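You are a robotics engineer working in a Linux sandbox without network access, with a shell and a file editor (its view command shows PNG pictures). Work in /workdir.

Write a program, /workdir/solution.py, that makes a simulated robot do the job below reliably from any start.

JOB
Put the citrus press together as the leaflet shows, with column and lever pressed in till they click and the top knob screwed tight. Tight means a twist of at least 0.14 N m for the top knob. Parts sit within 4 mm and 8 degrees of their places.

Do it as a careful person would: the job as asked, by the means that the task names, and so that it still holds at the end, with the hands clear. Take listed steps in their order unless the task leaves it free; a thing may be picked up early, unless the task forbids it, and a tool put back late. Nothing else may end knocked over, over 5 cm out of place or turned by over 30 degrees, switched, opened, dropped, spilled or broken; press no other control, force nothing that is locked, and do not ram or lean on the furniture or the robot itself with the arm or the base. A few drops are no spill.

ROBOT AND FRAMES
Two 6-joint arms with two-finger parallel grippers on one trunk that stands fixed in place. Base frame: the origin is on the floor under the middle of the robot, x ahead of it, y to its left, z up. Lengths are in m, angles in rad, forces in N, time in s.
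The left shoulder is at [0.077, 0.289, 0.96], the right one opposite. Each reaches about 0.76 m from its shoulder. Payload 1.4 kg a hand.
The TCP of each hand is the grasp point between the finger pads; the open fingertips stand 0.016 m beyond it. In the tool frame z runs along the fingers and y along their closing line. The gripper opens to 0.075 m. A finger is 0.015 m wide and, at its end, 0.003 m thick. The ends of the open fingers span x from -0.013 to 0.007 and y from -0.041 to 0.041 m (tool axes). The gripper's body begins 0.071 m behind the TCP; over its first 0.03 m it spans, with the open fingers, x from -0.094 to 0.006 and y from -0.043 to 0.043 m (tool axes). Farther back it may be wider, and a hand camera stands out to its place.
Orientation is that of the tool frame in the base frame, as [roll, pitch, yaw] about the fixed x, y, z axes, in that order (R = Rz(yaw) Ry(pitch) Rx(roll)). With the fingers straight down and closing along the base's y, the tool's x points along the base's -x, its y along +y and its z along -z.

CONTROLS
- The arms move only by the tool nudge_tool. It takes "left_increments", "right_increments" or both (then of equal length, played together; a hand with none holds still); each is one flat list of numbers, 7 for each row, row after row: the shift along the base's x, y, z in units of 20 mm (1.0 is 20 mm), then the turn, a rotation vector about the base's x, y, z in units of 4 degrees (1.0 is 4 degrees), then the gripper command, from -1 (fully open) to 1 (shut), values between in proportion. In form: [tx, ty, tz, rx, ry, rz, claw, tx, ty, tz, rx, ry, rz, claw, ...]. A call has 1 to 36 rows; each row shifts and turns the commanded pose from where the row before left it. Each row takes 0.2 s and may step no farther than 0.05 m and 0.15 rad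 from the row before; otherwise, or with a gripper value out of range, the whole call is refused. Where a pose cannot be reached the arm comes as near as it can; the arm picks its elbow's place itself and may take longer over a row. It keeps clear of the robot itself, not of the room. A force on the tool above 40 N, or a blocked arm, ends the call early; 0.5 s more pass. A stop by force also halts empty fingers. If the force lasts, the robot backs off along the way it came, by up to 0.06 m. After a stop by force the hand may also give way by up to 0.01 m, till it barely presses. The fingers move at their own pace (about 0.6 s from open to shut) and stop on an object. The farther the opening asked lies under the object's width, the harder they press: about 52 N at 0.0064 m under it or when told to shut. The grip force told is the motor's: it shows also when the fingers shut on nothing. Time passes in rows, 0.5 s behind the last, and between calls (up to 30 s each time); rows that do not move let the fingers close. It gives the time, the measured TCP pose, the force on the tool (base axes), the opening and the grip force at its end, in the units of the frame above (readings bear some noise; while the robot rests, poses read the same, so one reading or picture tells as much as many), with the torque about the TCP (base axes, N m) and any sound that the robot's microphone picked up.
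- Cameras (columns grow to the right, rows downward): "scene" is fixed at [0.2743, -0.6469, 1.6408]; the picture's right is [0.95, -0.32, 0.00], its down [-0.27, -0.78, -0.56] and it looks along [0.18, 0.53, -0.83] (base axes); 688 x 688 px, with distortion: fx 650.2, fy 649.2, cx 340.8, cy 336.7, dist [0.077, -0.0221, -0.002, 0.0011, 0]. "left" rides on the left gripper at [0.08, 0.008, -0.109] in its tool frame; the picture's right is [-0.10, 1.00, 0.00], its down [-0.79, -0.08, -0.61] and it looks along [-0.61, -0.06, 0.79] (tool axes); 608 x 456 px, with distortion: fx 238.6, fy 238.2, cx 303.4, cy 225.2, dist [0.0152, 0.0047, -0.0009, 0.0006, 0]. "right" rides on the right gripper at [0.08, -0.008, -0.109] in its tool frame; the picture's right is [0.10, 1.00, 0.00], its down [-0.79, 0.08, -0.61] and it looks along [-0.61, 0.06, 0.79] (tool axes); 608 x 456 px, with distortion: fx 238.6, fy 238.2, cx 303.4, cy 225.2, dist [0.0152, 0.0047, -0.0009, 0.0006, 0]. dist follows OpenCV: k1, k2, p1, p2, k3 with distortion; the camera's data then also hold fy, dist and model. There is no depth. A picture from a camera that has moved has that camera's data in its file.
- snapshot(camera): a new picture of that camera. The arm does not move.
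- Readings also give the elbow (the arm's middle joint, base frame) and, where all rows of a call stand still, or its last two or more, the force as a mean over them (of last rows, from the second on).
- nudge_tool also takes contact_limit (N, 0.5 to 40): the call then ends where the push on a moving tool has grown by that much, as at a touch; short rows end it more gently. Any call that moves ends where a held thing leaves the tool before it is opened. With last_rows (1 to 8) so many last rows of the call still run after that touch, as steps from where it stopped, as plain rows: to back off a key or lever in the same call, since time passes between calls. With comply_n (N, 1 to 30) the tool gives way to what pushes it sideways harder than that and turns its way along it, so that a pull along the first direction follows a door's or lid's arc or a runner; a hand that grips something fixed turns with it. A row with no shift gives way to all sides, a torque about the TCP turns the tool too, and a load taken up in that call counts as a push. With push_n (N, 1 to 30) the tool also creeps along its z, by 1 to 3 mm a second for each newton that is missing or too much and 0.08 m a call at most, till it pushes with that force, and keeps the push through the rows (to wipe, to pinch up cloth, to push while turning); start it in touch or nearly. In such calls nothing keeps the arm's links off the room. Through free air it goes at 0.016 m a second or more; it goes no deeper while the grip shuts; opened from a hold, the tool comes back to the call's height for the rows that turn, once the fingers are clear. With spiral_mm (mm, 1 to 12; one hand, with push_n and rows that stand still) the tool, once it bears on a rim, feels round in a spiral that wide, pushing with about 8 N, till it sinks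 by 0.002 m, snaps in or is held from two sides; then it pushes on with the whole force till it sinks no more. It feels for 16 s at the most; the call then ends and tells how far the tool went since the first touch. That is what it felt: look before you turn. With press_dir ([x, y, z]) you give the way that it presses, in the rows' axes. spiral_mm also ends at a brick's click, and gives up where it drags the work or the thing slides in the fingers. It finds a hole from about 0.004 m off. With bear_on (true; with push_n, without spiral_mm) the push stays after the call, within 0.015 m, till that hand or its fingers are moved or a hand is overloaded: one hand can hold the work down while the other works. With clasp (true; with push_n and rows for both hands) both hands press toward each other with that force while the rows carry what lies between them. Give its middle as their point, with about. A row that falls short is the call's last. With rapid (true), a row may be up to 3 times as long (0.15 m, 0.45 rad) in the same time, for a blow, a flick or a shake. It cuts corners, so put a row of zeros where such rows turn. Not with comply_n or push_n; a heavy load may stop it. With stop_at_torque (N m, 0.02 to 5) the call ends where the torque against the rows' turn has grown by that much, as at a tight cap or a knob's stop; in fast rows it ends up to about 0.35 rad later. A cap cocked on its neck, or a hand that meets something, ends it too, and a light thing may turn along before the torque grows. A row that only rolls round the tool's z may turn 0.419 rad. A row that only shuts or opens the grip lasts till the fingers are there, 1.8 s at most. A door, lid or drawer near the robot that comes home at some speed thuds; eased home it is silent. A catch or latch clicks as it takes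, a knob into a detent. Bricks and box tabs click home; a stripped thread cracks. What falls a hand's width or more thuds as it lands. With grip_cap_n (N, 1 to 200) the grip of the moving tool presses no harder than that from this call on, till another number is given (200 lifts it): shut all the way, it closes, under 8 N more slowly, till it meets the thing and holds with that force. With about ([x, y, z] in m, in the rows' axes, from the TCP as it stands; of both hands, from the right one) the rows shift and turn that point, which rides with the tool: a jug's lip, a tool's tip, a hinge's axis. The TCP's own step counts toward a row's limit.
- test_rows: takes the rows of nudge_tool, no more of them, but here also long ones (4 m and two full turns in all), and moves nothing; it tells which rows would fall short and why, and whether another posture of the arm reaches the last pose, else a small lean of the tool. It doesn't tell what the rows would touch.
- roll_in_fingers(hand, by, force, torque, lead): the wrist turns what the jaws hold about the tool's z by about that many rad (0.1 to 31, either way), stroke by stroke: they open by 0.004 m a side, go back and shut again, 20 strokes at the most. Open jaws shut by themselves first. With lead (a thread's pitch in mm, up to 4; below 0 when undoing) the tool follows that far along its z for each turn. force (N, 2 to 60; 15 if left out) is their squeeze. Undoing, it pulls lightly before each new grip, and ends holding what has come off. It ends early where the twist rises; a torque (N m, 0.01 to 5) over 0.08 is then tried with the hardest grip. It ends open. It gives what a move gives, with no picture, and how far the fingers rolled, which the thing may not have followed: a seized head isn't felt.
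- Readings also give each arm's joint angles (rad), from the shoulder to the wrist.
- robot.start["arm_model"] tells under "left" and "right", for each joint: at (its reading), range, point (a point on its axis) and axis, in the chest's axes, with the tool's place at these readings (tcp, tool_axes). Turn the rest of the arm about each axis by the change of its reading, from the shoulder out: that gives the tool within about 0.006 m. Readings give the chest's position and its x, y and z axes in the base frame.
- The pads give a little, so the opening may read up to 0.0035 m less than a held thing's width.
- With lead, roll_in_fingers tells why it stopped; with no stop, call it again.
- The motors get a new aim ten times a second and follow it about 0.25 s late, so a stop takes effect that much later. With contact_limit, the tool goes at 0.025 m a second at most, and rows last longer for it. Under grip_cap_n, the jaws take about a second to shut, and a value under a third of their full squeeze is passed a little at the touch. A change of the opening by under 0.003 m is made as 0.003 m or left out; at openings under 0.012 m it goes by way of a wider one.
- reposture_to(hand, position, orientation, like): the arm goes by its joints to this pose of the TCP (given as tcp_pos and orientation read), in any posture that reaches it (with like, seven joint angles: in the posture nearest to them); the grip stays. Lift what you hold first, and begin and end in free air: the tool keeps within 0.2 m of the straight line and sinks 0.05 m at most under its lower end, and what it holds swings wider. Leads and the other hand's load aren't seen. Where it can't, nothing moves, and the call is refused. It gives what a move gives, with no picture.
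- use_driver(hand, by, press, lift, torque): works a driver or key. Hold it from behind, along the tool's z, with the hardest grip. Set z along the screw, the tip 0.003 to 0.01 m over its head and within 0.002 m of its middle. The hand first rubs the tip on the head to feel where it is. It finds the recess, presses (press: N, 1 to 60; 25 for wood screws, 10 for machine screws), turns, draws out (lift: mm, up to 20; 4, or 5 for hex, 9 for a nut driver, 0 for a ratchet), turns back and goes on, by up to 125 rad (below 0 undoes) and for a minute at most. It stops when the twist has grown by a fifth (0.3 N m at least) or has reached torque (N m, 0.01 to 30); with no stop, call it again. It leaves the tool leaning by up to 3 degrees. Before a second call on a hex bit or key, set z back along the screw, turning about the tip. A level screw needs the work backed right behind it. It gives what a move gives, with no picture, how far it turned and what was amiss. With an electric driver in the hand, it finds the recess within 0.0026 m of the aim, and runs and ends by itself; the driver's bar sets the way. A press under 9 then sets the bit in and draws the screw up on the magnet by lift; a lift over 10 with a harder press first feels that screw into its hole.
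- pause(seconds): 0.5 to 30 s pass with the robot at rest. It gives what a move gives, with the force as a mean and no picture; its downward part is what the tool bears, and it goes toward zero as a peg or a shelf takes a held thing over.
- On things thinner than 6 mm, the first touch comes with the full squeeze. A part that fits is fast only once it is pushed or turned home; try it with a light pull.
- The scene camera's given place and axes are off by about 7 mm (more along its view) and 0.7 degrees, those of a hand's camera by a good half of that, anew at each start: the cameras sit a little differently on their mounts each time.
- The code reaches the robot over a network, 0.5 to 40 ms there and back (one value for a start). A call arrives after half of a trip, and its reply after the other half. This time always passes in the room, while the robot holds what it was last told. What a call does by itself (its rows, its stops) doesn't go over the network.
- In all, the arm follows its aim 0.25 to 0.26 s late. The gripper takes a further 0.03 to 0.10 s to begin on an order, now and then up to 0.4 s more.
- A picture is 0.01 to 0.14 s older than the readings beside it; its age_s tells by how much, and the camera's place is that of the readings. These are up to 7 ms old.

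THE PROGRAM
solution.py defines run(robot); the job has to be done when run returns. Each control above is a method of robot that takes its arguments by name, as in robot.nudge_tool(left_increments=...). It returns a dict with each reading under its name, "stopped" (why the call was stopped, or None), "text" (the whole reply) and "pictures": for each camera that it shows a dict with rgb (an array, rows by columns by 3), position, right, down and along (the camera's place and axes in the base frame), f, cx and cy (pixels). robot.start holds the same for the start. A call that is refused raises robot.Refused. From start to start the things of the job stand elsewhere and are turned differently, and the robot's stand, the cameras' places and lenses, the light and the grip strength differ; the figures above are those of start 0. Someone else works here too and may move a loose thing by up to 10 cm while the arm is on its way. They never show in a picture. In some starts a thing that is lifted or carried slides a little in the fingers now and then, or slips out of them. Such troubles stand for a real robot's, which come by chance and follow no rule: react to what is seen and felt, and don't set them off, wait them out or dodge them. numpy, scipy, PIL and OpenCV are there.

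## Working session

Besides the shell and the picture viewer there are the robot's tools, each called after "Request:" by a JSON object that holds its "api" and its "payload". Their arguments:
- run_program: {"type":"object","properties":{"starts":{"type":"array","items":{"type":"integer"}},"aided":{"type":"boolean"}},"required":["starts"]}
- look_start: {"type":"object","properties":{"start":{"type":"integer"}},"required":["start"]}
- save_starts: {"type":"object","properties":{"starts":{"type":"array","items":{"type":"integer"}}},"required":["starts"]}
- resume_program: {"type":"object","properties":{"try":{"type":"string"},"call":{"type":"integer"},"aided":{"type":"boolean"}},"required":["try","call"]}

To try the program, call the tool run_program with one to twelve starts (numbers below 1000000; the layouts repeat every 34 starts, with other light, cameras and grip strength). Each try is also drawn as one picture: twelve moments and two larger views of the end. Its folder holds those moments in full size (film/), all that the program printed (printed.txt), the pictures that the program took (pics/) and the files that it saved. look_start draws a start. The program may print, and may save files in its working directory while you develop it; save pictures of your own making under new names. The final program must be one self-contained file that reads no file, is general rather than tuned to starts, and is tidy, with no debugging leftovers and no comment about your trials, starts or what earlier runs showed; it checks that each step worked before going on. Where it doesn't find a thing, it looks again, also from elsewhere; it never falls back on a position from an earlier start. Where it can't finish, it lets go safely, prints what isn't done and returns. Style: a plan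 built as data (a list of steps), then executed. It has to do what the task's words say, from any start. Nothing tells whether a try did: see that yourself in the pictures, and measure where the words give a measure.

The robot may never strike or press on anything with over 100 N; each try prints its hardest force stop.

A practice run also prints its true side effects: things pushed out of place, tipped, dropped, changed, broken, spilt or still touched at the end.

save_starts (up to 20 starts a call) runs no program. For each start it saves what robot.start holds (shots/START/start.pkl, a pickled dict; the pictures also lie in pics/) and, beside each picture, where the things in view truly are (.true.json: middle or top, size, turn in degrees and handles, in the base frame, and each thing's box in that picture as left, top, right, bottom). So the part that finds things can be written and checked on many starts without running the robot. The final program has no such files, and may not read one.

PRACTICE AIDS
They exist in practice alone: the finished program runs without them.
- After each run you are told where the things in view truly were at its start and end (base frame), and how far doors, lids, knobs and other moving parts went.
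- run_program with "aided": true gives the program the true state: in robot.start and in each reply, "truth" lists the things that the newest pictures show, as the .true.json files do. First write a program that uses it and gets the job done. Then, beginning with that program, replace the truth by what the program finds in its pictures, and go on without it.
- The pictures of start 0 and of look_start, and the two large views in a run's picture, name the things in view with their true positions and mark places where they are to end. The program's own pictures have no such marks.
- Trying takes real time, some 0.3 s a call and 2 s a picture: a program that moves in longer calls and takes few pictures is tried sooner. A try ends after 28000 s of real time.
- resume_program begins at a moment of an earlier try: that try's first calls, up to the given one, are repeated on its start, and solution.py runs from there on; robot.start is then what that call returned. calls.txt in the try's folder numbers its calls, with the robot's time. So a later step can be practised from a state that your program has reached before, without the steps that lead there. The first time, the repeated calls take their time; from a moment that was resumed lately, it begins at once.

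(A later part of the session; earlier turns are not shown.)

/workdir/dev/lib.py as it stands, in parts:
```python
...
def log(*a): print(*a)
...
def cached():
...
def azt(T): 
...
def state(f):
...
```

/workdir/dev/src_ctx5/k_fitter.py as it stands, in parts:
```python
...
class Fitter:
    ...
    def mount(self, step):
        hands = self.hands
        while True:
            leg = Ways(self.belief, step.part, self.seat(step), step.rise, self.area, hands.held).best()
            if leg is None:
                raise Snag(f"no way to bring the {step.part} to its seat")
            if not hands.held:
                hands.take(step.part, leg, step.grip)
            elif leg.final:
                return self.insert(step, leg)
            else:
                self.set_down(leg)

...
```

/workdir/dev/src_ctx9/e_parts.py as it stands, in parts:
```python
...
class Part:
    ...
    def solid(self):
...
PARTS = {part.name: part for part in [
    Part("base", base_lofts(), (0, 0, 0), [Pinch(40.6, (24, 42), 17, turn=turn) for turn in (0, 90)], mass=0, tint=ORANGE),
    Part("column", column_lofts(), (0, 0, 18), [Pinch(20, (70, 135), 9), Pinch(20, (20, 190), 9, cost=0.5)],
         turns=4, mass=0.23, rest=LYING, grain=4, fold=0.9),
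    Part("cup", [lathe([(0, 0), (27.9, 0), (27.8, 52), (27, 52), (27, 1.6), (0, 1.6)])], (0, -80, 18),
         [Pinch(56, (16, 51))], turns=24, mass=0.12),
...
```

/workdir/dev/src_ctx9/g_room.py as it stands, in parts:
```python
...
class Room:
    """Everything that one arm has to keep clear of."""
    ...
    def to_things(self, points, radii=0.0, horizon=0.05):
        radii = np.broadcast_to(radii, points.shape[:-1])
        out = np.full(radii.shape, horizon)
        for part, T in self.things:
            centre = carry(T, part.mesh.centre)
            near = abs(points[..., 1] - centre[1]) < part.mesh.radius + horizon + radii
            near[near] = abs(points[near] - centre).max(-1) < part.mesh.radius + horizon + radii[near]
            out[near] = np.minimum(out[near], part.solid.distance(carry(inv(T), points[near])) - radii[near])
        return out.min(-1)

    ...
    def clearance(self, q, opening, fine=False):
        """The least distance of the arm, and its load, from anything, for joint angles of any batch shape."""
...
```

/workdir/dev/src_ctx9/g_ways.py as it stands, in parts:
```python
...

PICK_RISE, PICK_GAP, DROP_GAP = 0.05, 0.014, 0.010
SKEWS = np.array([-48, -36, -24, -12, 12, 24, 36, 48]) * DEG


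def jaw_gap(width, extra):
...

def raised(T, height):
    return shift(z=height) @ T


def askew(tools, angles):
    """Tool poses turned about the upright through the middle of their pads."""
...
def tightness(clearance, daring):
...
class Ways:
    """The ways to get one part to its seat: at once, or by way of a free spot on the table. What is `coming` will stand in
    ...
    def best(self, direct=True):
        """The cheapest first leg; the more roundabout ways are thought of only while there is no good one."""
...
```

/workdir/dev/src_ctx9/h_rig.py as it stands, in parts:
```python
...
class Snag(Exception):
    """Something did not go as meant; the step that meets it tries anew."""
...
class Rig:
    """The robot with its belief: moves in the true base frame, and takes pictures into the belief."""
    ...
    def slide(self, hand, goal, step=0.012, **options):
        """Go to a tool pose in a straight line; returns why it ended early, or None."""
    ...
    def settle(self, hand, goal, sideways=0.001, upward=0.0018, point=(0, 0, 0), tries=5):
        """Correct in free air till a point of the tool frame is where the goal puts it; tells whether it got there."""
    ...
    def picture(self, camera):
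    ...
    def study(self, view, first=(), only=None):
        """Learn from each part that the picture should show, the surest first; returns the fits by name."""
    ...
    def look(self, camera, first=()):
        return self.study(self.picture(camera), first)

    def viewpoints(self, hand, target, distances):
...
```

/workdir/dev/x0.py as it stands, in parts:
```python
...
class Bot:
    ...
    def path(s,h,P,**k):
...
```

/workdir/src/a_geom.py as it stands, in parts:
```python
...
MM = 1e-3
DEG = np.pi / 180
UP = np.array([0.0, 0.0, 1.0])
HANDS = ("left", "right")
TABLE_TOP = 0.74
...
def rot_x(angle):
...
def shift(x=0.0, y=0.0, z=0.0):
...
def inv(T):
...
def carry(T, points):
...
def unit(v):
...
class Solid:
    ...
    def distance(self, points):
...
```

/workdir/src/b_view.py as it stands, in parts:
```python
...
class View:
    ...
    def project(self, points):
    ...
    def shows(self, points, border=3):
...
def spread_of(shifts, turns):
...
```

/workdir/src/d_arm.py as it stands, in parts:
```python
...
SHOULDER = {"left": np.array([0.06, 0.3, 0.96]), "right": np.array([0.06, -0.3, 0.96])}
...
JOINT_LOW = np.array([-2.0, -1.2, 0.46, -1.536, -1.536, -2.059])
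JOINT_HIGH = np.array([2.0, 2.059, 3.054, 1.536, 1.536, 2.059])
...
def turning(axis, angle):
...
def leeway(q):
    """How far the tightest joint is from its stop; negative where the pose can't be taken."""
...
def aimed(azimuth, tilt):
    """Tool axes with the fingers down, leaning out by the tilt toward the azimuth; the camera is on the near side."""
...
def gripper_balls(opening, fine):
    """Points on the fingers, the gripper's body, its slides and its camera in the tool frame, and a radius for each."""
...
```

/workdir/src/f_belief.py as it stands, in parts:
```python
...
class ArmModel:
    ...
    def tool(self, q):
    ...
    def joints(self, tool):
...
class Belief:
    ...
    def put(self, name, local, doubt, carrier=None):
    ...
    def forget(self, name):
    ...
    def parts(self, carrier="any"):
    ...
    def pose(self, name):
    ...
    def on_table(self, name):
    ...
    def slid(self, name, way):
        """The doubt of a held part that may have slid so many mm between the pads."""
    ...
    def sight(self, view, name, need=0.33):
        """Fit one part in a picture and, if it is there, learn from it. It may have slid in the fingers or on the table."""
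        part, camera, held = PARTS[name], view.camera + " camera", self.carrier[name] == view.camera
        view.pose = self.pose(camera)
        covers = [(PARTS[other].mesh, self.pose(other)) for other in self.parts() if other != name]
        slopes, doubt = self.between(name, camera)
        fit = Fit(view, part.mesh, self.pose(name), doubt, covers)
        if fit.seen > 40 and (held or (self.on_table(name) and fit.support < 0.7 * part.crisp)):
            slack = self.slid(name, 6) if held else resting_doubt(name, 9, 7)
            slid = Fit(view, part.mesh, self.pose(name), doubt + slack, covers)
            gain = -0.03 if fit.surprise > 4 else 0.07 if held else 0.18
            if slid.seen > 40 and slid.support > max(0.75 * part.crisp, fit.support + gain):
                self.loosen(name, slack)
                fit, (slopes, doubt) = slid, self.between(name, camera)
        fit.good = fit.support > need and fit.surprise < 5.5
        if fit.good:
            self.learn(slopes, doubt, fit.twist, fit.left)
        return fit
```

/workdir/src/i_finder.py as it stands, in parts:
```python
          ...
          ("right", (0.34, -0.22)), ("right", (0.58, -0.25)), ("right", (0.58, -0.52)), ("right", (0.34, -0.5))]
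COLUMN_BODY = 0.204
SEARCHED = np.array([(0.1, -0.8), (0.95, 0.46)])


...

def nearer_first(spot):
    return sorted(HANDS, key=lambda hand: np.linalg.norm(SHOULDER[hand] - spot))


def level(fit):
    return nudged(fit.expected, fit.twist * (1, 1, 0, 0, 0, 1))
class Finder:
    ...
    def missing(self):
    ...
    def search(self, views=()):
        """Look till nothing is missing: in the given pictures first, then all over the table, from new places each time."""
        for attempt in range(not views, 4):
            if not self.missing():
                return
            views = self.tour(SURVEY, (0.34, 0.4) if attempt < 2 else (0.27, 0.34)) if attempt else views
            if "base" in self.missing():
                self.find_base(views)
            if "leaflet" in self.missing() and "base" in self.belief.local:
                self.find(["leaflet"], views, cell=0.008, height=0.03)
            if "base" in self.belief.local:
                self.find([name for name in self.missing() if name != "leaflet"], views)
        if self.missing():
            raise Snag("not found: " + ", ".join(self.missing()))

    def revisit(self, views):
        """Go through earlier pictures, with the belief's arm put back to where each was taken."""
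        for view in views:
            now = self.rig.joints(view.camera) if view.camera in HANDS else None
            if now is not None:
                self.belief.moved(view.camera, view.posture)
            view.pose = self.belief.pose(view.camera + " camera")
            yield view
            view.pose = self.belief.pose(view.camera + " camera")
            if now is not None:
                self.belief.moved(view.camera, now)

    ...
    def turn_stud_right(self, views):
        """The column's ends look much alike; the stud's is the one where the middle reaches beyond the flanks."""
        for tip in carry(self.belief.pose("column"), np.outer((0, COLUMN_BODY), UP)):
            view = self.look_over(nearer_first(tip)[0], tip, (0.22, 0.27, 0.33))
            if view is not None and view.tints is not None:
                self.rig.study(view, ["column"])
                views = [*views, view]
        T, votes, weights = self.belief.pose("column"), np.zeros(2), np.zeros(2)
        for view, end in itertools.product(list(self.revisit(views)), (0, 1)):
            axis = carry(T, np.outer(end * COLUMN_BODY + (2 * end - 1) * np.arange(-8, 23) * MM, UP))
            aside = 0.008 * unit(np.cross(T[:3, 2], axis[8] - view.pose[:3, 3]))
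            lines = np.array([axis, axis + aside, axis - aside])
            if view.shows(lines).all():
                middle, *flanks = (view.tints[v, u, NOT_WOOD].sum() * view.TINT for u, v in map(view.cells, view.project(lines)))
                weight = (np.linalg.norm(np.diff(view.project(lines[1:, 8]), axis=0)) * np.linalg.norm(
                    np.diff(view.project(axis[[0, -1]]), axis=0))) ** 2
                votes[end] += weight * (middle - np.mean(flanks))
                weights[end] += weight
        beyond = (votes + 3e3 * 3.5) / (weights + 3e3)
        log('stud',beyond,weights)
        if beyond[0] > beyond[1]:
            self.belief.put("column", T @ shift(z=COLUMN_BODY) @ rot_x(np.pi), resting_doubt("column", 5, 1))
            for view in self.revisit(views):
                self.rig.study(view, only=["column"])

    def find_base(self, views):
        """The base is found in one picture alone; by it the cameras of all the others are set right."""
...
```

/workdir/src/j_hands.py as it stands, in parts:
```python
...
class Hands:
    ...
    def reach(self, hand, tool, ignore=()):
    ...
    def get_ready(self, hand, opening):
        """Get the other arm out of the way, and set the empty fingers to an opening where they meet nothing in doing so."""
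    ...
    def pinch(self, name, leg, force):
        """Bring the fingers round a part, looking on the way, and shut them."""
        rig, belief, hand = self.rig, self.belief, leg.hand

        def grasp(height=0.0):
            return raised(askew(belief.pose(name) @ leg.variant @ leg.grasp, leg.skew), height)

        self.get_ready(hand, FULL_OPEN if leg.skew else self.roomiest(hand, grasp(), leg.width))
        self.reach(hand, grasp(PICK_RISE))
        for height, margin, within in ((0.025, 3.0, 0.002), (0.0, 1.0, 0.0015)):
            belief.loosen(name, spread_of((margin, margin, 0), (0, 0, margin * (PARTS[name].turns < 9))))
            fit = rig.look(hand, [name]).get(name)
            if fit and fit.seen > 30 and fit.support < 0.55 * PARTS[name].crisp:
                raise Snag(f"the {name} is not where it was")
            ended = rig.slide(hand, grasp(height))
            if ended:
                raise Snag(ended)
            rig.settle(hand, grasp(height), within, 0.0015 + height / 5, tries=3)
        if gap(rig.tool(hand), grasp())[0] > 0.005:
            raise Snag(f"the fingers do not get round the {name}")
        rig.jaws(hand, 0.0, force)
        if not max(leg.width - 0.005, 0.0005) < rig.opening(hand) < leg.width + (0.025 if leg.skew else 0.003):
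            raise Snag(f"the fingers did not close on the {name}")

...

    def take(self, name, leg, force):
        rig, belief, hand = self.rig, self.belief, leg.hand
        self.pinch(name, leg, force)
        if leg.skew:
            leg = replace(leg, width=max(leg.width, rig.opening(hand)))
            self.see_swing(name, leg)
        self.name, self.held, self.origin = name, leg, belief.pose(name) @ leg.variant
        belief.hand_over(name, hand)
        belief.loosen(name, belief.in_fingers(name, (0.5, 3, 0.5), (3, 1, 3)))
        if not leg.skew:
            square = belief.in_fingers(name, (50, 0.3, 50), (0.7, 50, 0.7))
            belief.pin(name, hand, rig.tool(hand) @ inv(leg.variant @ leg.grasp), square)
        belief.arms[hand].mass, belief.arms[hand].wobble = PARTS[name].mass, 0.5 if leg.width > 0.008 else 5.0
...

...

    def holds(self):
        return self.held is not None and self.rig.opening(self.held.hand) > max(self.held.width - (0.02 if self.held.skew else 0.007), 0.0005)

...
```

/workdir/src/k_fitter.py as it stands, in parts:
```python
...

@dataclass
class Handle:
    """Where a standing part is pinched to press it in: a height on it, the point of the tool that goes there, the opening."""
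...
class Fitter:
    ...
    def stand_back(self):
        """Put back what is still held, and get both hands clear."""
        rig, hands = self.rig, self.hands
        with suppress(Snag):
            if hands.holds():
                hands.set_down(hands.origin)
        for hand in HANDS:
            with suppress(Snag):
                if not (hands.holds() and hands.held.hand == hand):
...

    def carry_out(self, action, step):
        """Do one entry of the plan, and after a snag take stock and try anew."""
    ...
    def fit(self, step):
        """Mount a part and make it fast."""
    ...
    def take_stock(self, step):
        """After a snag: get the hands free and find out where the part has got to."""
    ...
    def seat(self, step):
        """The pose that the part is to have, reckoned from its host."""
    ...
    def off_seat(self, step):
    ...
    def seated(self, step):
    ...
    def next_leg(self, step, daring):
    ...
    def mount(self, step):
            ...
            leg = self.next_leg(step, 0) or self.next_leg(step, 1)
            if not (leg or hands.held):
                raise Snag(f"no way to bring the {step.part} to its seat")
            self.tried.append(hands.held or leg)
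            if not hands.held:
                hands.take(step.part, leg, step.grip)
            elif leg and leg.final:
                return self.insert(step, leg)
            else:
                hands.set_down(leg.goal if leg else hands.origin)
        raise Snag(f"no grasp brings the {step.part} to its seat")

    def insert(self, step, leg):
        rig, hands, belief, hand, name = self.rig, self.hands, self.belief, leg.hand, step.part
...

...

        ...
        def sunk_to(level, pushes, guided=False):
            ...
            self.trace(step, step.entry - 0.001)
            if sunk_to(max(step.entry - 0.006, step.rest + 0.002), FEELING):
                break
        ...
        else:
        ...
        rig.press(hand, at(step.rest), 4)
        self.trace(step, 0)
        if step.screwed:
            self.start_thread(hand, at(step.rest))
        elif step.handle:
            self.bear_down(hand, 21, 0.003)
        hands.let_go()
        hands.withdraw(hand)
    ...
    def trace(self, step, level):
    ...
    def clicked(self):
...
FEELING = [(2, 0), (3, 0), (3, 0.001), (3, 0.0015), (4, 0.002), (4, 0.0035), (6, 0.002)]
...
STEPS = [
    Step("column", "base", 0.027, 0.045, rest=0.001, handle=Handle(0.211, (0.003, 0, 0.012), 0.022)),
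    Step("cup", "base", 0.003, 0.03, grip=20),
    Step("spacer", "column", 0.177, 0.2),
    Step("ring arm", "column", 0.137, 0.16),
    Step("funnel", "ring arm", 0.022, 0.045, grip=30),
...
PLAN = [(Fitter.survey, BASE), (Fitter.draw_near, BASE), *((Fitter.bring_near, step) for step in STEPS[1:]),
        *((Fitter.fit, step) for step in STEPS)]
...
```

```bash
cd /workdir && cp -r src dev/src_ctx10 && python - <<'E'
import re
def sub(f,a,b):
    s=open(f).read(); assert s.count(a)==1,(f,a,s.count(a)); open(f,'w').write(s.replace(a,b))
F='src/i_finder.py'
s=open(F).read()
a=s.index('        T, votes, weights = self.belief.pose("column")'); b=s.index("        log('stud'")
s=s[:a]+'''        T, votes, weights = self.belief.pose("column"), np.zeros(2), np.zeros(2)
        for view, end in itertools.product(list(self.revisit(views)), (0, 1)):
            axis = carry(T, np.outer(end * COLUMN_BODY + (2 * end - 1) * np.arange(-4, 22) * MM, UP))
            grid = axis + np.arange(-10, 11)[:, None, None] * MM * unit(np.cross(T[:3, 2], axis[4] - view.pose[:3, 3]))
            if view.shows(grid[2:-2]).all():
                pixels = view.project(grid).astype(np.float32)
                tone = ndimage.uniform_filter1d(cv2.remap(view.tones, pixels, None, cv2.INTER_LINEAR) @ (0.5, 1, 1) * view.TONE, 3, 0)
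                dip = np.maximum(np.minimum(tone[1:8], tone[13:20]) - tone[7:14], 0)
                weight = np.linalg.det(pixels[[11, 10], [4, 5]] - pixels[10, 4]) ** 2
                votes[end] += weight * ndimage.uniform_filter1d(dip ** 0.7, 9, 1)[:, 4:].max()
                weights[end] += weight
        beyond = (votes + 0.015 * 0.25) / (weights + 0.015)
'''+s[b:]
open(F,'w').write(s)
sub(F,"the stud's is the one where the middle reaches beyond the flanks.","the stud's is the one beyond which a narrow ridge, duller than the wood, goes on.")
sub(F,'''self.belief.put("column", T @ shift(z=COLUMN_BODY) @ rot_x(np.pi), resting_doubt''','''self.belief.put("column", T @ END_FOR_END, resting_doubt''')
sub(F,'''COLUMN_BODY = 0.204
''','''COLUMN_BODY = 0.204
END_FOR_END = shift(z=COLUMN_BODY) @ rot_x(np.pi)
''')
sub(F,'''            if "base" in self.missing():
                self.find_base(views)
''','''            self.drop_unseen(views)
            if "base" in self.missing():
                self.find_base(views)
''')
sub(F,'''    def revisit(self, views):''','''    def drop_unseen(self, views):
        """Forget the loose things that the pictures do not show where they were: what falls may knock others aside."""
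        loose = [name for name in self.belief.parts(None) if PARTS[name].pinches and name != "base" and self.belief.on_table(name)]
        for view in self.revisit(views):
            self.rig.study(view, only=self.belief.parts())
        for name in loose:
            if self.rig.missed[name] > 1:
                log('doubted',name)
                self.belief.forget(name)

    def revisit(self, views):''')

F='src/h_rig.py'
sub(F,'''        return self.study(self.picture(camera), first)
''','''        """Study a new picture, and one more if nothing in it is as expected."""
        fits = self.study(self.picture(camera), first)
        if len(fits) > 1 and not any(fit.good for fit in fits.values()):
            fits = self.study(self.picture(camera), first)
        return fits
''')
F='src/f_belief.py'
sub(F,'''self.carrier[name] == view.camera
''','''self.carrier[name] in HANDS
''')
sub(F,'''        if fit.seen > 40 and (held or (self.on_table(name) and fit.support < 0.7 * part.crisp)):''',
'''        own, poor = self.carrier[name] == view.camera, fit.support < 0.7 * part.crisp
        if fit.seen > 40 and (own or (poor and (held or self.on_table(name)))):''')
sub(F,'''0.07 if held else 0.18
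            if slid.seen > 40 and slid.support > max(0.75 * part.crisp, fit.support + gain):''','''0.07 if own else 0.1 if held else 0.18
            if slid.seen > 40 and slid.support > max(0.72 * part.crisp, fit.support + gain):''')
sub('src/j_hands.py','fit.support < 0.55 * PARTS[name].crisp','fit.support < 0.4 * PARTS[name].crisp')

F='src/k_fitter.py'
sub(F,'''        rig, hands = self.rig, self.hands
        for _ in range(8):
            off = self.off_seat(step)
            if hands.held and np.linalg.norm(off[:2]) < 0.015 and off[2] < step.rise - 0.005:
                rig.slide(hands.held.hand, raised(rig.tool(hands.held.hand), step.rise - off[2]), 0.007)
''','''        hands = self.hands
        for _ in range(8):
''')
sub(F,'''                return self.insert(step, leg)
''','''                try:
                    return self.insert(step, leg)
                except Snag:
                    self.draw_out(step)
                    raise
''')
sub(F,'''    def insert(self, step, leg):''','''    def draw_out(self, step):
        """Lift a part that is still held straight off its host. A column that stood high by its stud's length is end for end."""
        rig, hands = self.rig, self.hands
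        if hands.holds():
            off = self.off_seat(step)
            if np.linalg.norm(off[:2]) < 0.015 and off[2] < step.rise - 0.005:
                rig.slide(hands.held.hand, raised(rig.tool(hands.held.hand), step.rise - off[2]), 0.007)
                if step.part == "column" and 0.009 < off[2] < 0.015:
                    hands.rename(END_FOR_END)

    def insert(self, step, leg):''')
sub(F,'''            if sunk_to(max(step.entry - 0.006, step.rest + 0.002), FEELING):''','''            if sunk_to(max(step.entry - 0.006, step.rest + 0.002), [(force, stir * (1 + attempt / 2)) for force, stir in FEELING]):''')
sub(F,'''        self.trace(step, 0)
        if not self.seated(step) or rig.missed[name] > 1:
            raise Snag(f"the {name} is not on its seat")
''','''        self.trace(step, 0)
        if not self.seated(step) or rig.missed[name] > 1:
            if not (step.handle and self.clicked()):
                raise Snag(f"the {name} is not on its seat")
            belief.put(name, self.seat(step) @ turn, spread_of(1.5, 1))
''')
sub('src/j_hands.py','''    def holds(self):''','''    def rename(self, change):
        """The held part has turned out to lie in the fingers otherwise than was thought, by a change in its own frame."""
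        self.belief.put(self.name, self.belief.local[self.name] @ change, spread_of(2, 1), self.held.hand)
        self.origin = self.origin @ inv(self.held.variant) @ change @ self.held.variant

    def holds(self):''')
E
cat > dev/t36.py <<'E'
# stud test on recorded runs
from lib import *
import re
ok=[]
for lg in sorted(glob.glob('/workdir/runs/04[1456]_*/log.txt')):
    d=os.path.dirname(lg); L=open(lg).read().splitlines()
    if '528' in d: continue
    for i,l in enumerate(L):
        m=re.search(r' stud \[ *(\S+) +(\S+) *\]',l)
        if not m: continue
        end=int(float(m[2])>float(m[1]))
        if '516' in d and m[1].startswith('6'): end=1
        looks=[re.search(r'look (\d+) (\w+)',x) for x in L[max(0,i-3):i] if ' look ' in x][-2:]
        V=[]
        for k in looks:
            r,v,t=state(f'{d}/o/{int(k[1]):04d}_{k[2]}.pkl'); v.posture=r.joints(v.camera); V.append(v)
        if 'column' not in r.belief.local: continue
        r.missed=dict.fromkeys(PARTS,0); r.belief.sight(v,'base'); r.belief.sight(v,'column')
        F=Finder(r); F.look_over=lambda *a:None; out=[]
        globals()['log']=lambda *a:out.append(a)
        F.turn_stud_right(V); b=out[0][1]; print(d[-12:],'stud %.2f foot %.2f'%(b[end],b[1-end]),out[0][2],'' if b[end]>b[1-end] else 'WRONG')
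E
cd dev && python t36.py
```

```text
stud [0.01 0.5 ] [2.02 1.89]Traceback (most recent call last):
  File "/workdir/dev/t36.py", line 21, in <module>
    F.turn_stud_right(V); b=out[0][1]; print(d[-12:],'stud %.2f foot %.2f'%(b[end],b[1-end]),out[0][2],'' if b[end]>b[1-end] else 'WRONG')
                            ~~~^^^
IndexError: list index out of range
```

```bash
cd /workdir/dev && sed -i "s/globals()\['log'\]=/import lib; lib.log=/" t36.py && python t36.py 2>&1 | cut -c1-100
```

```text
/041_start40 stud 0.50 foot 0.01 [2.02 1.89] 
/041_start43 stud 0.55 foot 0.11 [5.42 2.28] 
/041_start44 stud 0.55 foot 0.03 [0.91 1.96] 
/041_start45 stud 0.50 foot 0.21 [0.44 0.56] 
/041_start46 stud 0.49 foot 0.18 [0.48 0.54] 
/041_start46 stud 0.55 foot 0.11 [2.29 0.87] 
/041_start47 stud 0.51 foot 0.15 [1.   0.83] 
/041_start50 stud 0.52 foot 0.12 [0.45 2.52] 
/041_start51 stud 0.50 foot 0.15 [1.05 0.86] 
/044_start18 stud 0.53 foot 0.09 [2.42 5.32] 
/044_start19 stud 0.50 foot 0.20 [1.03 1.97] 
/044_start20 stud 0.55 foot 0.14 [1.07 0.55] 
/044_start22 stud 0.57 foot 0.17 [1.03 1.83] 
/044_start23 stud 0.40 foot 0.12 [0.46 0.76] 
/044_start24 stud 0.52 foot 0.16 [0.48 0.68] 
/044_start25 stud 0.45 foot 0.10 [1.04 1.65] 
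/044_start26 stud 0.45 foot 0.13 [0.48 0.65] 
/045_start19 stud 0.47 foot 0.22 [1.04 1.94] 
/045_start53 stud 0.58 foot 0.18 [1.04 1.98] 
/045_start59 stud 0.54 foot 0.09 [1.03 2.95] 
/045_start61 stud 0.56 foot 0.18 [4.57 2.33] 
/045_start64 stud 0.48 foot 0.09 [1.   1.78] 
/045_start64 stud 0.58 foot 0.02 [0.41 2.01] 
/045_start65 stud 0.53 foot 0.18 [1.01 1.59] 
/045_start66 stud 0.54 foot 0.06 [0.91 1.86] 
/045_start67 stud 0.53 foot 0.18 [2.85 1.04] 
/045_start67 stud 0.61 foot 0.16 [0.42 2.11] 
/046_start49 stud 0.52 foot 0.12 [0.43 2.04] 
046_start512 stud 0.46 foot 0.09 [0.53 0.53] 
046_start512 stud 0.49 foot 0.16 [3.06 2.39] 
046_start513 stud 0.51 foot 0.15 [0.98 1.22] 
046_start513 stud 0.36 foot 0.11 [1.97 2.28] 
046_start516 stud 0.48 foot 0.03 [2.02 1.96] 
046_start516 stud 0.42 foot 0.13 [0.5  0.71] 
046_start516 stud 0.39 foot 0.16 [2.21 0.47] 
/046_start63 stud 0.49 foot 0.07 [2.15 1.19] 
```

```bash
cd /workdir && ls runs/046_start49/o | tail -3; ls runs/046_start49/cp_*; cat > dev/t37.py <<'E'
from lib import *
import lib
cached()
r,v,t=state(sorted(glob.glob('/workdir/runs/046_start49/o/*.pkl'))[-1]); B=r.belief
cp=pickle.load(open(sorted(glob.glob('/workdir/runs/046_start49/cp_*.pkl'),key=lambda f:int(f.split('_')[-1][:-4]))[-1],'rb'))[4]
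f=Fitter.__new__(Fitter); f.belief=B; step=STEPS[-1]
print(carry(B.pose('lever'),[(0,0,0),(0,0,0.142)])*1e3, B.arms['right'].errors[:6]/DEG, B.arms['right'].errors[12:15]*1e3)
for sk in ([12,24,36,48],[12,24,36,48,60],[12,24,36,48,58,66]):
    lib.SKEWS=np.r_[-np.array(sk),sk]*DEG
    for daring in (0,1,2):
        t0=time.time(); W=Ways(B,'lever',f.seat(step),step.rise,cp['area'],daring=daring); L=W.best()
        print(sk[-1],daring,L and (L.hand,round(L.skew/DEG),round(L.cost,1),L.width,L.grasp[:3,3]*1e3,azt(askew(W.lies@L.variant@L.grasp,L.skew))),'%.0fs'%(time.time()-t0),flush=True)
E
cd dev && python t37.py
```

```text
0828_scene.pkl
0837_scene.jpg
0837_scene.pkl
runs/046_start49/cp_156.pkl
runs/046_start49/cp_186.pkl
runs/046_start49/cp_226.pkl
runs/046_start49/cp_263.pkl
runs/046_start49/cp_292.pkl
runs/046_start49/cp_320.pkl
runs/046_start49/cp_35.pkl
runs/046_start49/cp_37.pkl
runs/046_start49/cp_461.pkl
runs/046_start49/cp_556.pkl
runs/046_start49/cp_608.pkl
runs/046_start49/cp_773.pkl
[[ 786.35 -286.87  750.32]
 [ 736.68 -419.9   751.25]] [-0.66 -0.74  0.07 -6.1   0.89  1.03] [-16.9   -2.73   0.33]
48 0 None 6s
48 1 None 7s
48 2 ('right', 0, np.float64(5.2), np.float64(0.0096), array([-0., 12., 56.]), (-110, -7)) 9s
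60 0 None 5s
60 1 None 7s
60 2 ('right', 0, np.float64(5.2), np.float64(0.0096), array([-0., 12., 56.]), (-110, -7)) 9s
66 0 None 5s
66 1 None 7s
66 2 ('right', 0, np.float64(5.2), np.float64(0.0096), array([-0., 12., 56.]), (-110, -7)) 9s
```

```bash
cd /workdir && cat > dev/t38.py <<'E'
from lib import *
import lib
cached()
r,v,t=state(sorted(glob.glob('/workdir/runs/046_start49/o/*.pkl'))[-1]); B=r.belief
cp=pickle.load(open('/workdir/runs/046_start49/cp_773.pkl','rb'))[4]
f=Fitter.__new__(Fitter); f.belief=B; step=STEPS[-1]
for daring in (1.3,1.6,2):
    W=Ways(B,'lever',f.seat(step),step.rise,cp['area'],daring=daring); L=W.best()
    if not L: print(daring,None); continue
    T=askew(W.lies@L.variant@L.grasp,L.skew); q=B.arms['right'].joints(np.array([T,raised(T,0.05)]))
    p,rad=gripper_balls(round(jaw_gap(L.width,PICK_GAP),3),True)
    print(daring,L.final,L.skew,L.cost,L.width,L.grasp[:3,3]*1e3,'z',T[:3,2],'y',T[:3,1],'leeway',leeway(q),q,'low',(carry(T,p)[:,2]-rad).min()*1e3-740)
print(JOINT_LOW,JOINT_HIGH)
E
cd dev && python t38.py; sed -n 1,142p ../src/d_arm.py | grep -n -A14 "def leeway"; cat ../src/c_hand.py
```

```text
1.3 None
1.6 None
2 True 0.0 5.199023003695259 0.0096 [-0. 12. 56.] z [ 0.74 -0.19 -0.64] y [ 0.61 -0.22  0.76] leeway [0.12 0.18] [[-0.07  1.51  0.58  0.29 -0.15  1.73]
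 [-0.07  1.38  0.64  0.37 -0.15  1.73]] low -3.28504040891562
[-2.   -1.2   0.46 -1.54 -1.54 -2.06] [2.   2.06 3.05 1.54 1.54 2.06]
63:def leeway(q):
64-    """How far the tightest joint is from its stop; negative where the pose can't be taken."""
65-    return np.nan_to_num(np.minimum(q - JOINT_LOW, JOINT_HIGH - q).min(-1), nan=-1.0)
66-
67-
68-def jacobian(hand, q):
69-    tools = forward(hand, q + np.vstack([np.zeros(6), np.eye(6) * 1e-5]))
70-    return np.array([twist_between(tools[0], T) for T in tools[1:]]).T / 1e-5
71-
72-
73-def aimed(azimuth, tilt):
74-    """Tool axes with the fingers down, leaning out by the tilt toward the azimuth; the camera is on the near side."""
75-    return turning(2, azimuth) @ turning(1, -np.asarray(tilt)) * [-1, 1, -1]
76-
77-


# ---------------------------------------------------------------- the gripper as the cameras see it

def finger_loft(side, carries_slide, opening=0.0):
    """One finger in the tool frame; its sections are z, inner y, outer y and rear x."""
    root = [(-67.5, 5.2, 22.8, -85), (-48.9, 3.7, 22.8, -75)] if carries_slide else [
        (-60.5, 5.2, 25, -85), (-52.3, 5.1, 24.9, -75)]
    rings = []
    for z, inner, outer, rear in root + [(-30, 1.63, 15.35, -45.3), (-10.6, 0.53, 7.28, -28.9), (16, -0.36, 2.6, -5.2)]:
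        ring = np.array([(6.8, inner, z), (6.8, outer, z), (rear, outer if z < -55 else inner + 2.6, z), (rear, inner, z)])
        rings.append(((ring + (0, opening / 2, 0)) * [1, side, 1])[::side])
    return capped(rings)


@lru_cache(None)
def gripper_meshes(hand, opening):
    """The fingers at an opening in mm, and the rest of the gripper."""
    side = 1 if hand == "left" else -1
    blocks = [(8, 19.9, -1.4, side * (opening / 2 - 14.9), -75.5, -62.4), (40, 40.2, -41.2, 2.9 * side, -110, -68.9),
              (48, 48, -46, 0, -105, -72)]
    return (Mesh(*(finger_loft(s, s == side, opening) for s in (-1, 1))),
            Mesh(*(capped([oblong(hx, hy, 0, z, x, y, facets=1) for z in heights]) for hx, hy, x, y, *heights in blocks)))
```

```bash
cd /workdir && sed -n 14,48p src/g_room.py && grep -n -B1 -A22 "def gripper_balls" src/d_arm.py && grep -n -A8 "^def turning" src/a_geom.py
```

```text
def box_distance(box, points):
    return np.linalg.norm(np.maximum(np.maximum(box[0] - points, points - box[1]), 0), axis=-1)


def arm_balls(belief, hand, opening, loaded=True):
    """Coarse balls over a whole arm, and what it holds."""
    arm = belief.arms[hand]
    centres, radii = link_balls(hand, arm.q + arm.bent(arm.q))
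    wide = opening / 2
    own = [(-0.003, s * wide, 0.002, 0.017) for s in (-1, 1)] + [(-0.018, s * (wide + 0.004), -0.028, 0.028) for s in (-1, 1)]
    own += [(x, y, -0.072, 0.037) for x in (-0.02, -0.068) for y in (-0.028, 0.028)]
    own += [(0.089, 0, -0.121, 0.022), (0.055, 0, -0.124, 0.014), (0.025, 0, -0.124, 0.014)]
    centres, radii = [centres, carry(belief.pose(hand), np.array(own)[:, :3])], [radii, np.array(own)[:, 3]]
    for name in belief.parts(hand) if loaded else ():
        points = PARTS[name].hull[::6]
        centres.append(carry(belief.pose(name), points))
        radii.append(np.full(len(points), 0.012))
    return np.vstack(centres), np.concatenate(radii)


class Room:
    """Everything that one arm has to keep clear of."""

    def __init__(self, belief, hand, ignore=(), other_arm=None, coming=()):
        self.arm, self.other_arm = belief.arms[hand], other_arm
        self.things = [(PARTS[name], belief.pose(name)) for name in belief.parts()
                       if name not in ignore and belief.carrier[name] not in HANDS] + list(coming)
        self.load = [carry(belief.local[name], PARTS[name].hull) for name in belief.parts(hand) if name not in ignore]
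        self.space = WORK_SPACE.copy()
        if len(belief.parts()) < len(PARTS):
            self.space[0, 2] += TALLEST_PART
        if "leaflet" not in belief.local:
            self.space[1, 0] = NEAR_HALF

    def to_things(self, points, radii=0.0, horizon=0.05):
128-@lru_cache(None)
129:def gripper_balls(opening, fine):
130-    """Points on the fingers, the gripper's body, its slides and its camera in the tool frame, and a radius for each."""
131-    finger = finger_points((16, 12.5, 9, 5, 1, -3, -8, -13, -19, -26, -34, -42, -49, -60) if fine else (16, 2, -25, -49))
132-    finger = (finger if fine else finger[np.r_[0:2, 6:10, 18:22, 34:38, 50:52]]) + (0, opening / 2, 0)
133-    wide = max(0.043, opening / 2 + 0.025)
134-    body = [(x, y, -0.071) for x in np.linspace(-0.094, 0.006, 11 if fine else 3) for y in np.linspace(-0.043, 0.043, 11 if fine else 7)]
135-    body += [(x, y, z) for x in (-0.094, -0.044, 0.006) for y in (-wide, -0.02, 0, 0.02, wide) for z in (-0.075, -0.101)[:1 + fine]]
136-    body += [(x, y, -0.062) for x in (-0.094, -0.079, -0.009, 0.006) for y in np.linspace(-0.5, 0.5, 9 * fine) * opening]
137-    mount = nominal_mount("left")
138-    camera = carry(mount, list(itertools.product((-0.011, 0.011), (-0.011, 0.011), (-0.025, -0.003))))
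139-    camera = np.vstack([camera, camera * (1, -1, 1)])
140-    bar = [(x, 0, -0.124) for x in np.linspace(0, 0.085, 7)]
141-    points = np.vstack([finger, finger * (1, -1, 1), body, camera, bar])
142-    return points, np.r_[np.zeros(len(points) - 23), np.full(16, 0.003), np.full(7, 0.009)]
```

```bash
cd /workdir && grep -n -A8 "def turning" src/*.py | head -12; python - <<'E'
def sub(f,a,b):
    s=open(f).read(); assert s.count(a)==1,(f,a,s.count(a)); open(f,'w').write(s.replace(a,b))
sub('src/g_ways.py','''@dataclass
class Sweep:''','''def best_shove(belief, name, area, chance):
    """How to push a part to where it lies freer and farther inside the area: the hand, and the tool's first and last pose."""
    lies, others = belief.pose(name), Room(belief, "left", [name])
    points, middle, options = carry(lies, PARTS[name].hull), carry(lies, PARTS[name].balance), []
    for way in turning(2, np.arange(12) * np.pi / 6)[:, 0]:
        now, halfway, then = (others.to_things(points + way * run) for run in (0, SHOVE / 2, SHOVE))
        inward = np.diff([cv2.pointPolygonTest(area, tuple((middle + way * run)[:2]), True) for run in (0, SHOVE)])[0]
        if min(halfway, then) >= min(now, 0.005):
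            options.append((then + 0.5 * inward + chance.uniform(0, 0.008), way))
    turn, tilt, roll, back, high = np.array(list(itertools.product(
        np.arange(-60, 61, 20) * DEG, np.arange(0, 61, 10) * DEG, np.arange(-90, 91, 45) * DEG,
        (0.003, 0.008, 0.014, 0.022), (0.3, 0.55, 0.8)))).T
    for (_, way), hand in itertools.product(sorted(options, key=lambda option: -option[0])[:5], nearer_first(middle)):
        section = points[abs(np.cross(way, points - middle)[:, 2]) < 0.009]
        tips = middle + way * (((section - middle) @ way).min() - back)[:, None]
        tips[:, 2] = TABLE_TOP + high * min(section[:, 2].max() - TABLE_TOP, 0.03)
        tools = np.tile(np.eye(4), (len(tips), 1, 1))
        tools[:, :3, :3] = aimed(np.arctan2(*(middle - SHOULDER[hand])[1::-1]) + turn, tilt) @ turning(2, roll)
        tools[:, :3, 3] = tips - 0.016 * tools[:, :3, 2]
        stations = [shift(*move) @ tools for move in (PICK_RISE * UP, 0.015 * UP, 0 * UP, way * SHOVE / 2, way * SHOVE)]
        q = belief.arms[hand].joints(np.stack(stations, 1))
        able = np.flatnonzero(leeway(q).min(1) > 0.06)
        clear = np.minimum(Room(belief, hand).clearance(q[able, :3], SHUT, True).min(1),
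                           Room(belief, hand, [name]).clearance(q[able, 3:], SHUT, True).min(1))
        cost = tightness(clear, 0) + 1.5 * high[able] + 20 * back[able] + 3 * np.maximum(0.25 - leeway(q[able]).min(1), 0)
        if np.isfinite(cost).any():
            return hand, stations[2][able[cost.argmin()]], stations[4][able[cost.argmin()]]
    return None


@dataclass
class Sweep:''')
sub('src/g_ways.py','''PICK_RISE, PICK_GAP, DROP_GAP = 0.05, 0.014, 0.010
''','''PICK_RISE, PICK_GAP, DROP_GAP = 0.05, 0.014, 0.010
SHOVE, SHUT = 0.06, 0.001
''')
sub('src/g_ways.py','''def raised(T, height):''','''def nearer_first(spot):
    return sorted(HANDS, key=lambda hand: np.linalg.norm(SHOULDER[hand] - spot))


def raised(T, height):''')
sub('src/i_finder.py','''def nearer_first(spot):
    return sorted(HANDS, key=lambda hand: np.linalg.norm(SHOULDER[hand] - spot))


''','')
sub('src/j_hands.py','''    def take(self, name, leg, force):''','''    def shove(self, name, hand, first, last):
        """Push a part over the table with shut fingers, which go from the first tool pose to the last."""
        rig, lay = self.rig, self.belief.pose(name)
        self.get_ready(hand, SHUT)
        self.reach(hand, raised(first, PICK_RISE))
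        rig.look(hand, [name])
        first, last = shift(*(self.belief.pose(name) - lay)[:3, 3]) @ [first, last]
        rig.slide(hand, first)
        rig.settle(hand, first, 0.002, 0.0015, tries=3)
        rig.slide(hand, last, 0.004)
        rig.slide(hand, raised(last, PICK_RISE))

    def take(self, name, leg, force):''')
sub('src/k_fitter.py','''            if not (leg or hands.held):
                raise Snag(f"no way to bring the {step.part} to its seat")
''','''            if not (leg or hands.held):
                shove = best_shove(self.belief, step.part, self.area, self.rig.chance)
                if shove:
                    hands.shove(step.part, *shove)
                raise Snag(f"no grasp would do where the {step.part} lay")
''')
E
cat > dev/t39.py <<'E'
from lib import *
cached()
for run,name in (('046_start49','lever'),('046_start512','spacer')):
    r,v,t=state(sorted(glob.glob(f'/workdir/runs/{run}/o/*.pkl'))[-1]); B=r.belief
    cp=pickle.load(open(glob.glob(f'/workdir/runs/{run}/cp_*.pkl')[0],'rb'))[4]
    print(name,carry(B.pose(name),PARTS[name].balance)*1e3,B.pose(name)[:3,2])
    for seed in range(3):
        t0=time.time(); s=best_shove(B,name,cp['area'],np.random.default_rng(seed))
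        print(s and (s[0],carry(s[1],(0,0,0.016))*1e3,(s[2]-s[1])[:3,3]*1e3,'z',s[1][:3,2],'y',s[1][:3,1],leeway(B.arms[s[0]].joints(s[1]))),'%.1fs'%(time.time()-t0))
E
cd dev && python t39.py
```

```text
src/d_arm.py:14:def turning(axis, angle):
src/d_arm.py-15-    c, s = np.cos(angle), np.sin(angle)
src/d_arm.py-16-    out = np.zeros(np.shape(angle) + (3, 3))
src/d_arm.py-17-    i, j = (axis + 1) % 3, (axis + 2) % 3
src/d_arm.py-18-    out[..., axis, axis], out[..., i, i], out[..., j, j], out[..., j, i], out[..., i, j] = 1, c, c, s, -s
src/d_arm.py-19-    return out
src/d_arm.py-20-
src/d_arm.py-21-
src/d_arm.py-22-def skeleton(hand, q):
lever [ 761.51 -353.39  750.78] [-0.35 -0.94  0.01]
None 1.0s
None 0.4s
None 0.4s
spacer [696.39 -57.62 755.4 ] [-0.   -1.    0.01]
None 3.1s
None 3.0s
None 3.2s
```

```bash
cd /workdir/dev && cat > t40.py <<'E'
from lib import *
cached()
for run,name in (('046_start49','lever'),('046_start512','spacer')):
    r,v,t=state(sorted(glob.glob(f'/workdir/runs/{run}/o/*.pkl'))[-1]); belief=r.belief
    area=pickle.load(open(glob.glob(f'/workdir/runs/{run}/cp_*.pkl')[0],'rb'))[4]['area']
    print({n:np.round(belief.pose(n)[:2,3]*1e3).tolist() for n in belief.parts(None)})
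    lies, others = belief.pose(name), Room(belief, "left", [name])
    points, middle, options = carry(lies, PARTS[name].hull), carry(lies, PARTS[name].balance), []
    turn, tilt, roll, back, high = np.array(list(itertools.product(
        np.arange(-60, 61, 10) * DEG, np.arange(0, 71, 5) * DEG, np.arange(-90, 91, 30) * DEG,
        (-0.005,0,0.003, 0.008, 0.014, 0.022), (0.3, 0.55, 0.8)))).T
    for way in turning(2, np.arange(12) * np.pi / 6)[:, 0]:
        free=[others.to_things(points + way * run) for run in (0, SHOVE / 2, SHOVE)]
        inward = np.diff([cv2.pointPolygonTest(area, tuple((middle + way * run)[:2]), True) for run in (0, SHOVE)])[0]
        if inward<0: continue
        hand=nearer_first(middle)[0]
        section = points[abs(np.cross(way, points - middle)[:, 2]) < 0.009]
        tips = middle + way * (((section - middle) @ way).min() - back)[:, None]
        tips[:, 2] = TABLE_TOP + high * min(section[:, 2].max() - TABLE_TOP, 0.03)
        tools = np.tile(np.eye(4), (len(tips), 1, 1))
        tools[:, :3, :3] = aimed(np.arctan2(*(middle - SHOULDER[hand])[1::-1]) + turn, tilt) @ turning(2, roll)
        tools[:, :3, 3] = tips - 0.016 * tools[:, :3, 2]
        q=belief.arms[hand].joints(tools); able=np.flatnonzero(leeway(q)>0.06)
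        c=Room(belief,hand).clearance(q[able],SHUT,True) if len(able) else np.zeros(1)-1
        k=able[c.argmax()] if len(able) else 0
        print(name,way[:2],np.array(free)*1e3,'in %.0f'%(inward*1e3),len(able),'min tilt',len(able) and tilt[able].min()/DEG,'best clear %.1f'%(c.max()*1e3),np.round([turn[k]/DEG,tilt[k]/DEG,roll[k]/DEG,back[k]*1e3,high[k]],2))
E
python t40.py
```

```text
{'base': [594.0, -69.0], 'leaflet': [844.0, 3.0], 'lever': [786.0, -287.0]}
lever [-0.5  -0.87] [50. 50. 50.] in 5 119 min tilt 65.0 best clear -0.5 [-20.   65.   90.   -5.    0.3]
lever [-0.87 -0.5 ] [50. 50. 50.] in 33 1052 min tilt 55.0 best clear 0.9 [ 10.   65.  -90.   22.    0.8]
lever [-1. -0.] [50. 50. 50.] in 55 1314 min tilt 50.0 best clear -0.5 [-40.    65.    60.    -5.     0.55]
lever [-0.87  0.5 ] [50.   50.   45.96] in 59 1283 min tilt 50.0 best clear -0.5 [-40.   65.   90.   -5.    0.3]
lever [-0.5   0.87] [50.   38.94 21.23] in 45 1480 min tilt 50.0 best clear -0.5 [-40.   65.   90.   -5.    0.3]
lever [-0.  1.] [50.   36.6  11.27] in 19 2000 min tilt 50.0 best clear 4.0 [ 20.   60.  -60.   22.    0.8]
{'base': [561.0, -112.0], 'leaflet': [818.0, -67.0], 'ring arm': [531.0, 181.0], 'buffer': [406.0, 11.0], 'knob': [662.0, -211.0], 'head': [432.0, -491.0], 'lever': [594.0, -388.0], 'funnel': [547.0, -261.0], 'strainer': [381.0, -256.0], 'spring': [685.0, -10.0], 'spacer': [696.0, -38.0]}
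spacer [ 0. -1.] [8.05 4.83 4.83] in 6 4768 min tilt 40.0 best clear 1.7 [-40.   60.   30.    8.    0.8]
spacer [-0.5  -0.87] [ 8.05 19.44 30.56] in 35 3710 min tilt 40.0 best clear 2.3 [  0.   55.  -60.   22.    0.8]
spacer [-0.87 -0.5 ] [ 8.05 29.01 27.62] in 55 3273 min tilt 40.0 best clear -0.5 [-50.   65.   60.   -5.    0.3]
spacer [-1. -0.] [ 8.05 23.08 23.57] in 60 3952 min tilt 40.0 best clear -0.5 [-50.   60.   60.   -5.    0.3]
spacer [-0.87  0.5 ] [ 8.05 10.5  13.85] in 49 4176 min tilt 40.0 best clear -0.5 [-50.   60.   60.   -5.    0.3]
spacer [-0.5   0.87] [ 8.05 -0.5  -0.5 ] in 25 5161 min tilt 35.0 best clear 6.2 [10.  45.  90.  14.   0.8]
```

```bash
cd /workdir && grep -n -A42 "^class Solid" src/a_geom.py
```

```text
191:class Solid:
192-    """The distance from a body given by lofts of level rings, looked up in a grid."""
193-
194-    def __init__(self, lofts, cell=1.0, margin=16.0):
195-        corners = np.vstack([ring for rings in lofts for ring in rings])
196-        low, high = corners.min(0) - margin, corners.max(0) + margin
197-        shape = np.ceil((high - low) / cell).astype(int) + 1
198-        squares, levels = np.zeros(shape[[2, 0, 1]], np.float32), np.arange(shape[2], dtype=np.float32)
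199-        for z, square in zip(low[2] + levels * cell + 0.013, squares):
200-            filled = np.zeros(shape[:2], np.uint8)
201-            for rings in lofts:
202-                layer = np.zeros_like(filled)
203-                for a, b in zip(rings, rings[1:]):
204-                    if (a[0, 2] < z) != (b[0, 2] < z):
205-                        cut = a + (b - a) * (z - a[0, 2]) / (b[0, 2] - a[0, 2])
206-                        outline = np.round(((cut - low)[:, 1::-1] * 3 / cell + 1) * 16).astype(np.int32)
207-                        layer ^= cv2.fillPoly(np.zeros(3 * shape[:2], np.uint8), [outline], 1, shift=4)[1::3, 1::3]
208-                filled |= layer
209-            square[:] = cv2.distanceTransform(1 - filled, cv2.DIST_L2, cv2.DIST_MASK_PRECISE) ** 2 if filled.any() else np.inf
210-        self.grid, self.low, self.cell = np.zeros(shape, np.float16), low * MM, cell * MM
211-        for level in range(shape[2]):
212-            self.grid[..., level] = (np.sqrt((squares + ((levels - level) ** 2)[:, None, None]).min(0)) - 0.5) * self.cell
213-
214-    def distance(self, points):
215-        cells = np.float32(points - self.low) / np.float32(self.cell)
216-        inside = np.clip(cells, 0, np.float32(self.grid.shape) - 1)
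217-        i, j, k = np.moveaxis((inside + 0.5).astype(np.int16), -1, 0)
218-        return self.grid[i, j, k] + 0.8 * self.cell * np.linalg.norm(cells - inside, axis=-1)
```

```bash
cd /workdir && python - <<'E'
def sub(f,a,b):
    s=open(f).read(); assert s.count(a)==1,(f,a,s.count(a)); open(f,'w').write(s.replace(a,b))
sub('src/g_room.py','''            out[near] = np.minimum(out[near], part.solid.distance(carry(inv(T), points[near])) - radii[near])
''','''            distance = part.solid.distance(carry(inv(T), points[near]))
            out[near] = np.minimum(out[near], np.where(distance < 0, -0.002, distance) - radii[near])
''')
F='src/g_ways.py'
sub(F,'''np.arange(0, 61, 10) * DEG, np.arange(-90, 91, 45) * DEG,
        (0.003, 0.008, 0.014, 0.022), (0.3, 0.55, 0.8)))).T''','''np.array([0, 15, 30, 40, 50, 55, 60, 65]) * DEG, np.arange(-90, 91, 45) * DEG,
        (0.003, 0.008, 0.014, 0.022), (0.3, 0.5, 0.7)))).T''')
sub(F,'''(PICK_RISE * UP, 0.015 * UP, 0 * UP, way * SHOVE / 2, way * SHOVE)]''','''(PICK_RISE * UP, 0.02 * UP, 0.006 * UP, way * SHOVE / 2, way * SHOVE)]''')
sub(F,'''return hand, stations[2][able[cost.argmin()]], stations[4][able[cost.argmin()]]''','''return hand, tools[able[cost.argmin()]], stations[-1][able[cost.argmin()]]''')
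E
cd dev && python t39.py
```

```text
lever [ 761.51 -353.39  750.78] [-0.35 -0.94  0.01]
('right', array([ 788.35, -337.89,  750.49]), array([-51.96, -30.  ,   0.  ]), 'z', array([ 0.83, -0.37, -0.42]), 'y', array([ 0.39, -0.17,  0.91]), np.float64(0.24084484338951145)) 0.9s
('right', array([ 788.35, -337.89,  750.49]), array([-51.96, -30.  ,   0.  ]), 'z', array([ 0.83, -0.37, -0.42]), 'y', array([ 0.39, -0.17,  0.91]), np.float64(0.24084484338951145)) 0.5s
('right', array([ 788.35, -337.89,  750.49]), array([-51.96, -30.  ,   0.  ]), 'z', array([ 0.83, -0.37, -0.42]), 'y', array([ 0.39, -0.17,  0.91]), np.float64(0.24084484338951145)) 0.5s
spacer [696.39 -57.62 755.4 ] [-0.   -1.    0.01]
None 6.9s
None 6.7s
None 6.7s
```

```bash
cd /workdir && sed -i 's/cost = tightness(clear, 0) + 1.5/cost = tightness(clear, 0.5) + 1.5/' src/g_ways.py && (cd dev && python t39.py | cut -c1-220) && cat dev/build.py && cat > dev/only.py <<'E'

# ======================= DEV: shove practice
def run(robot):
    f=Fitter(Rig(robot)); f.carry_out(*PLAN[0]); step=STEPS[-1]
    for k in range(4):
        leg=f.next_leg(step,0); log('LEG',leg and leg.cost, carry(f.belief.pose('lever'),[(0,0,0),(0,0,0.142)]).ravel()*1e3)
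        if leg and k>1: break
        s=best_shove(f.belief,'lever',f.area,f.rig.chance); log('SHOVE',s and (s[0],carry(s[1],(0,0,0.016))*1e3,(s[2]-s[1])[:3,3]*1e3,s[1][:3,2]*10))
        if not s: break
        f.hands.shove('lever',*s); f.take_stock(step)
    f.stand_back()
E
```

```text
lever [ 761.51 -353.39  750.78] [-0.35 -0.94  0.01]
('right', array([ 784.7 , -353.39,  750.45]), array([-60.,   0.,   0.]), 'z', array([ 0.83,  0.23, -0.5 ]), 'y', array([-0.48, -0.13, -0.87]), np.float64(0.19199166199559253)) 0.6s
('right', array([ 784.7 , -353.39,  750.45]), array([-60.,   0.,   0.]), 'z', array([ 0.83,  0.23, -0.5 ]), 'y', array([-0.48, -0.13, -0.87]), np.float64(0.19199166199559253)) 0.2s
('right', array([ 784.7 , -353.39,  750.45]), array([-60.,   0.,   0.]), 'z', array([ 0.83,  0.23, -0.5 ]), 'y', array([-0.48, -0.13, -0.87]), np.float64(0.19199166199559253)) 0.2s
spacer [696.39 -57.62 755.4 ] [-0.   -1.    0.01]
('left', array([712.29, -30.09, 759.31]), array([-30.  , -51.96,   0.  ]), 'z', array([ 0.5 , -0.58, -0.64]), 'y', array([ 0.42, -0.49,  0.77]), np.float64(0.056145005801177594)) 5.3s
('left', array([712.29, -30.09, 759.31]), array([-30.  , -51.96,   0.  ]), 'z', array([ 0.5 , -0.58, -0.64]), 'y', array([ 0.42, -0.49,  0.77]), np.float64(0.056145005801177594)) 5.3s
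('left', array([712.29, -30.09, 759.31]), array([-30.  , -51.96,   0.  ]), 'z', array([ 0.5 , -0.58, -0.64]), 'y', array([ 0.42, -0.49,  0.77]), np.float64(0.056145005801177594)) 5.1s
# usage: build.py [dev files...]  -> solution.py
import sys,glob,hashlib,os,subprocess
src=''.join(open(f).read() for f in sorted(glob.glob('/workdir/src/*.py')))
if len(sys.argv)>1:
    key=open('/workdir/dev/gkey').read().strip(); f=f'/workdir/dev/gr_{key}.pkl'
    if not os.path.exists(f): subprocess.run(['python','-c','import sys;sys.path.insert(0,"/workdir/dev");from lib import *;cached()'])
    src+=f'\n_GRASPS={f!r}\n'+''.join(open('/workdir/dev/'+f+'.py').read() for f in sys.argv[1:])
else:
    import re
    src=re.sub(r'(?m)^ *(log|self\.trace)\(.*\n','',src).replace('    def trace(self, step, level):\n        pass\n\n','')
open('/workdir/solution.py','w').write(src); compile(src,'s','exec'); print(len(src.splitlines()),'lines')
```

```bash
cd /workdir && python dev/build.py hook only
```

```text
2783 lines
```

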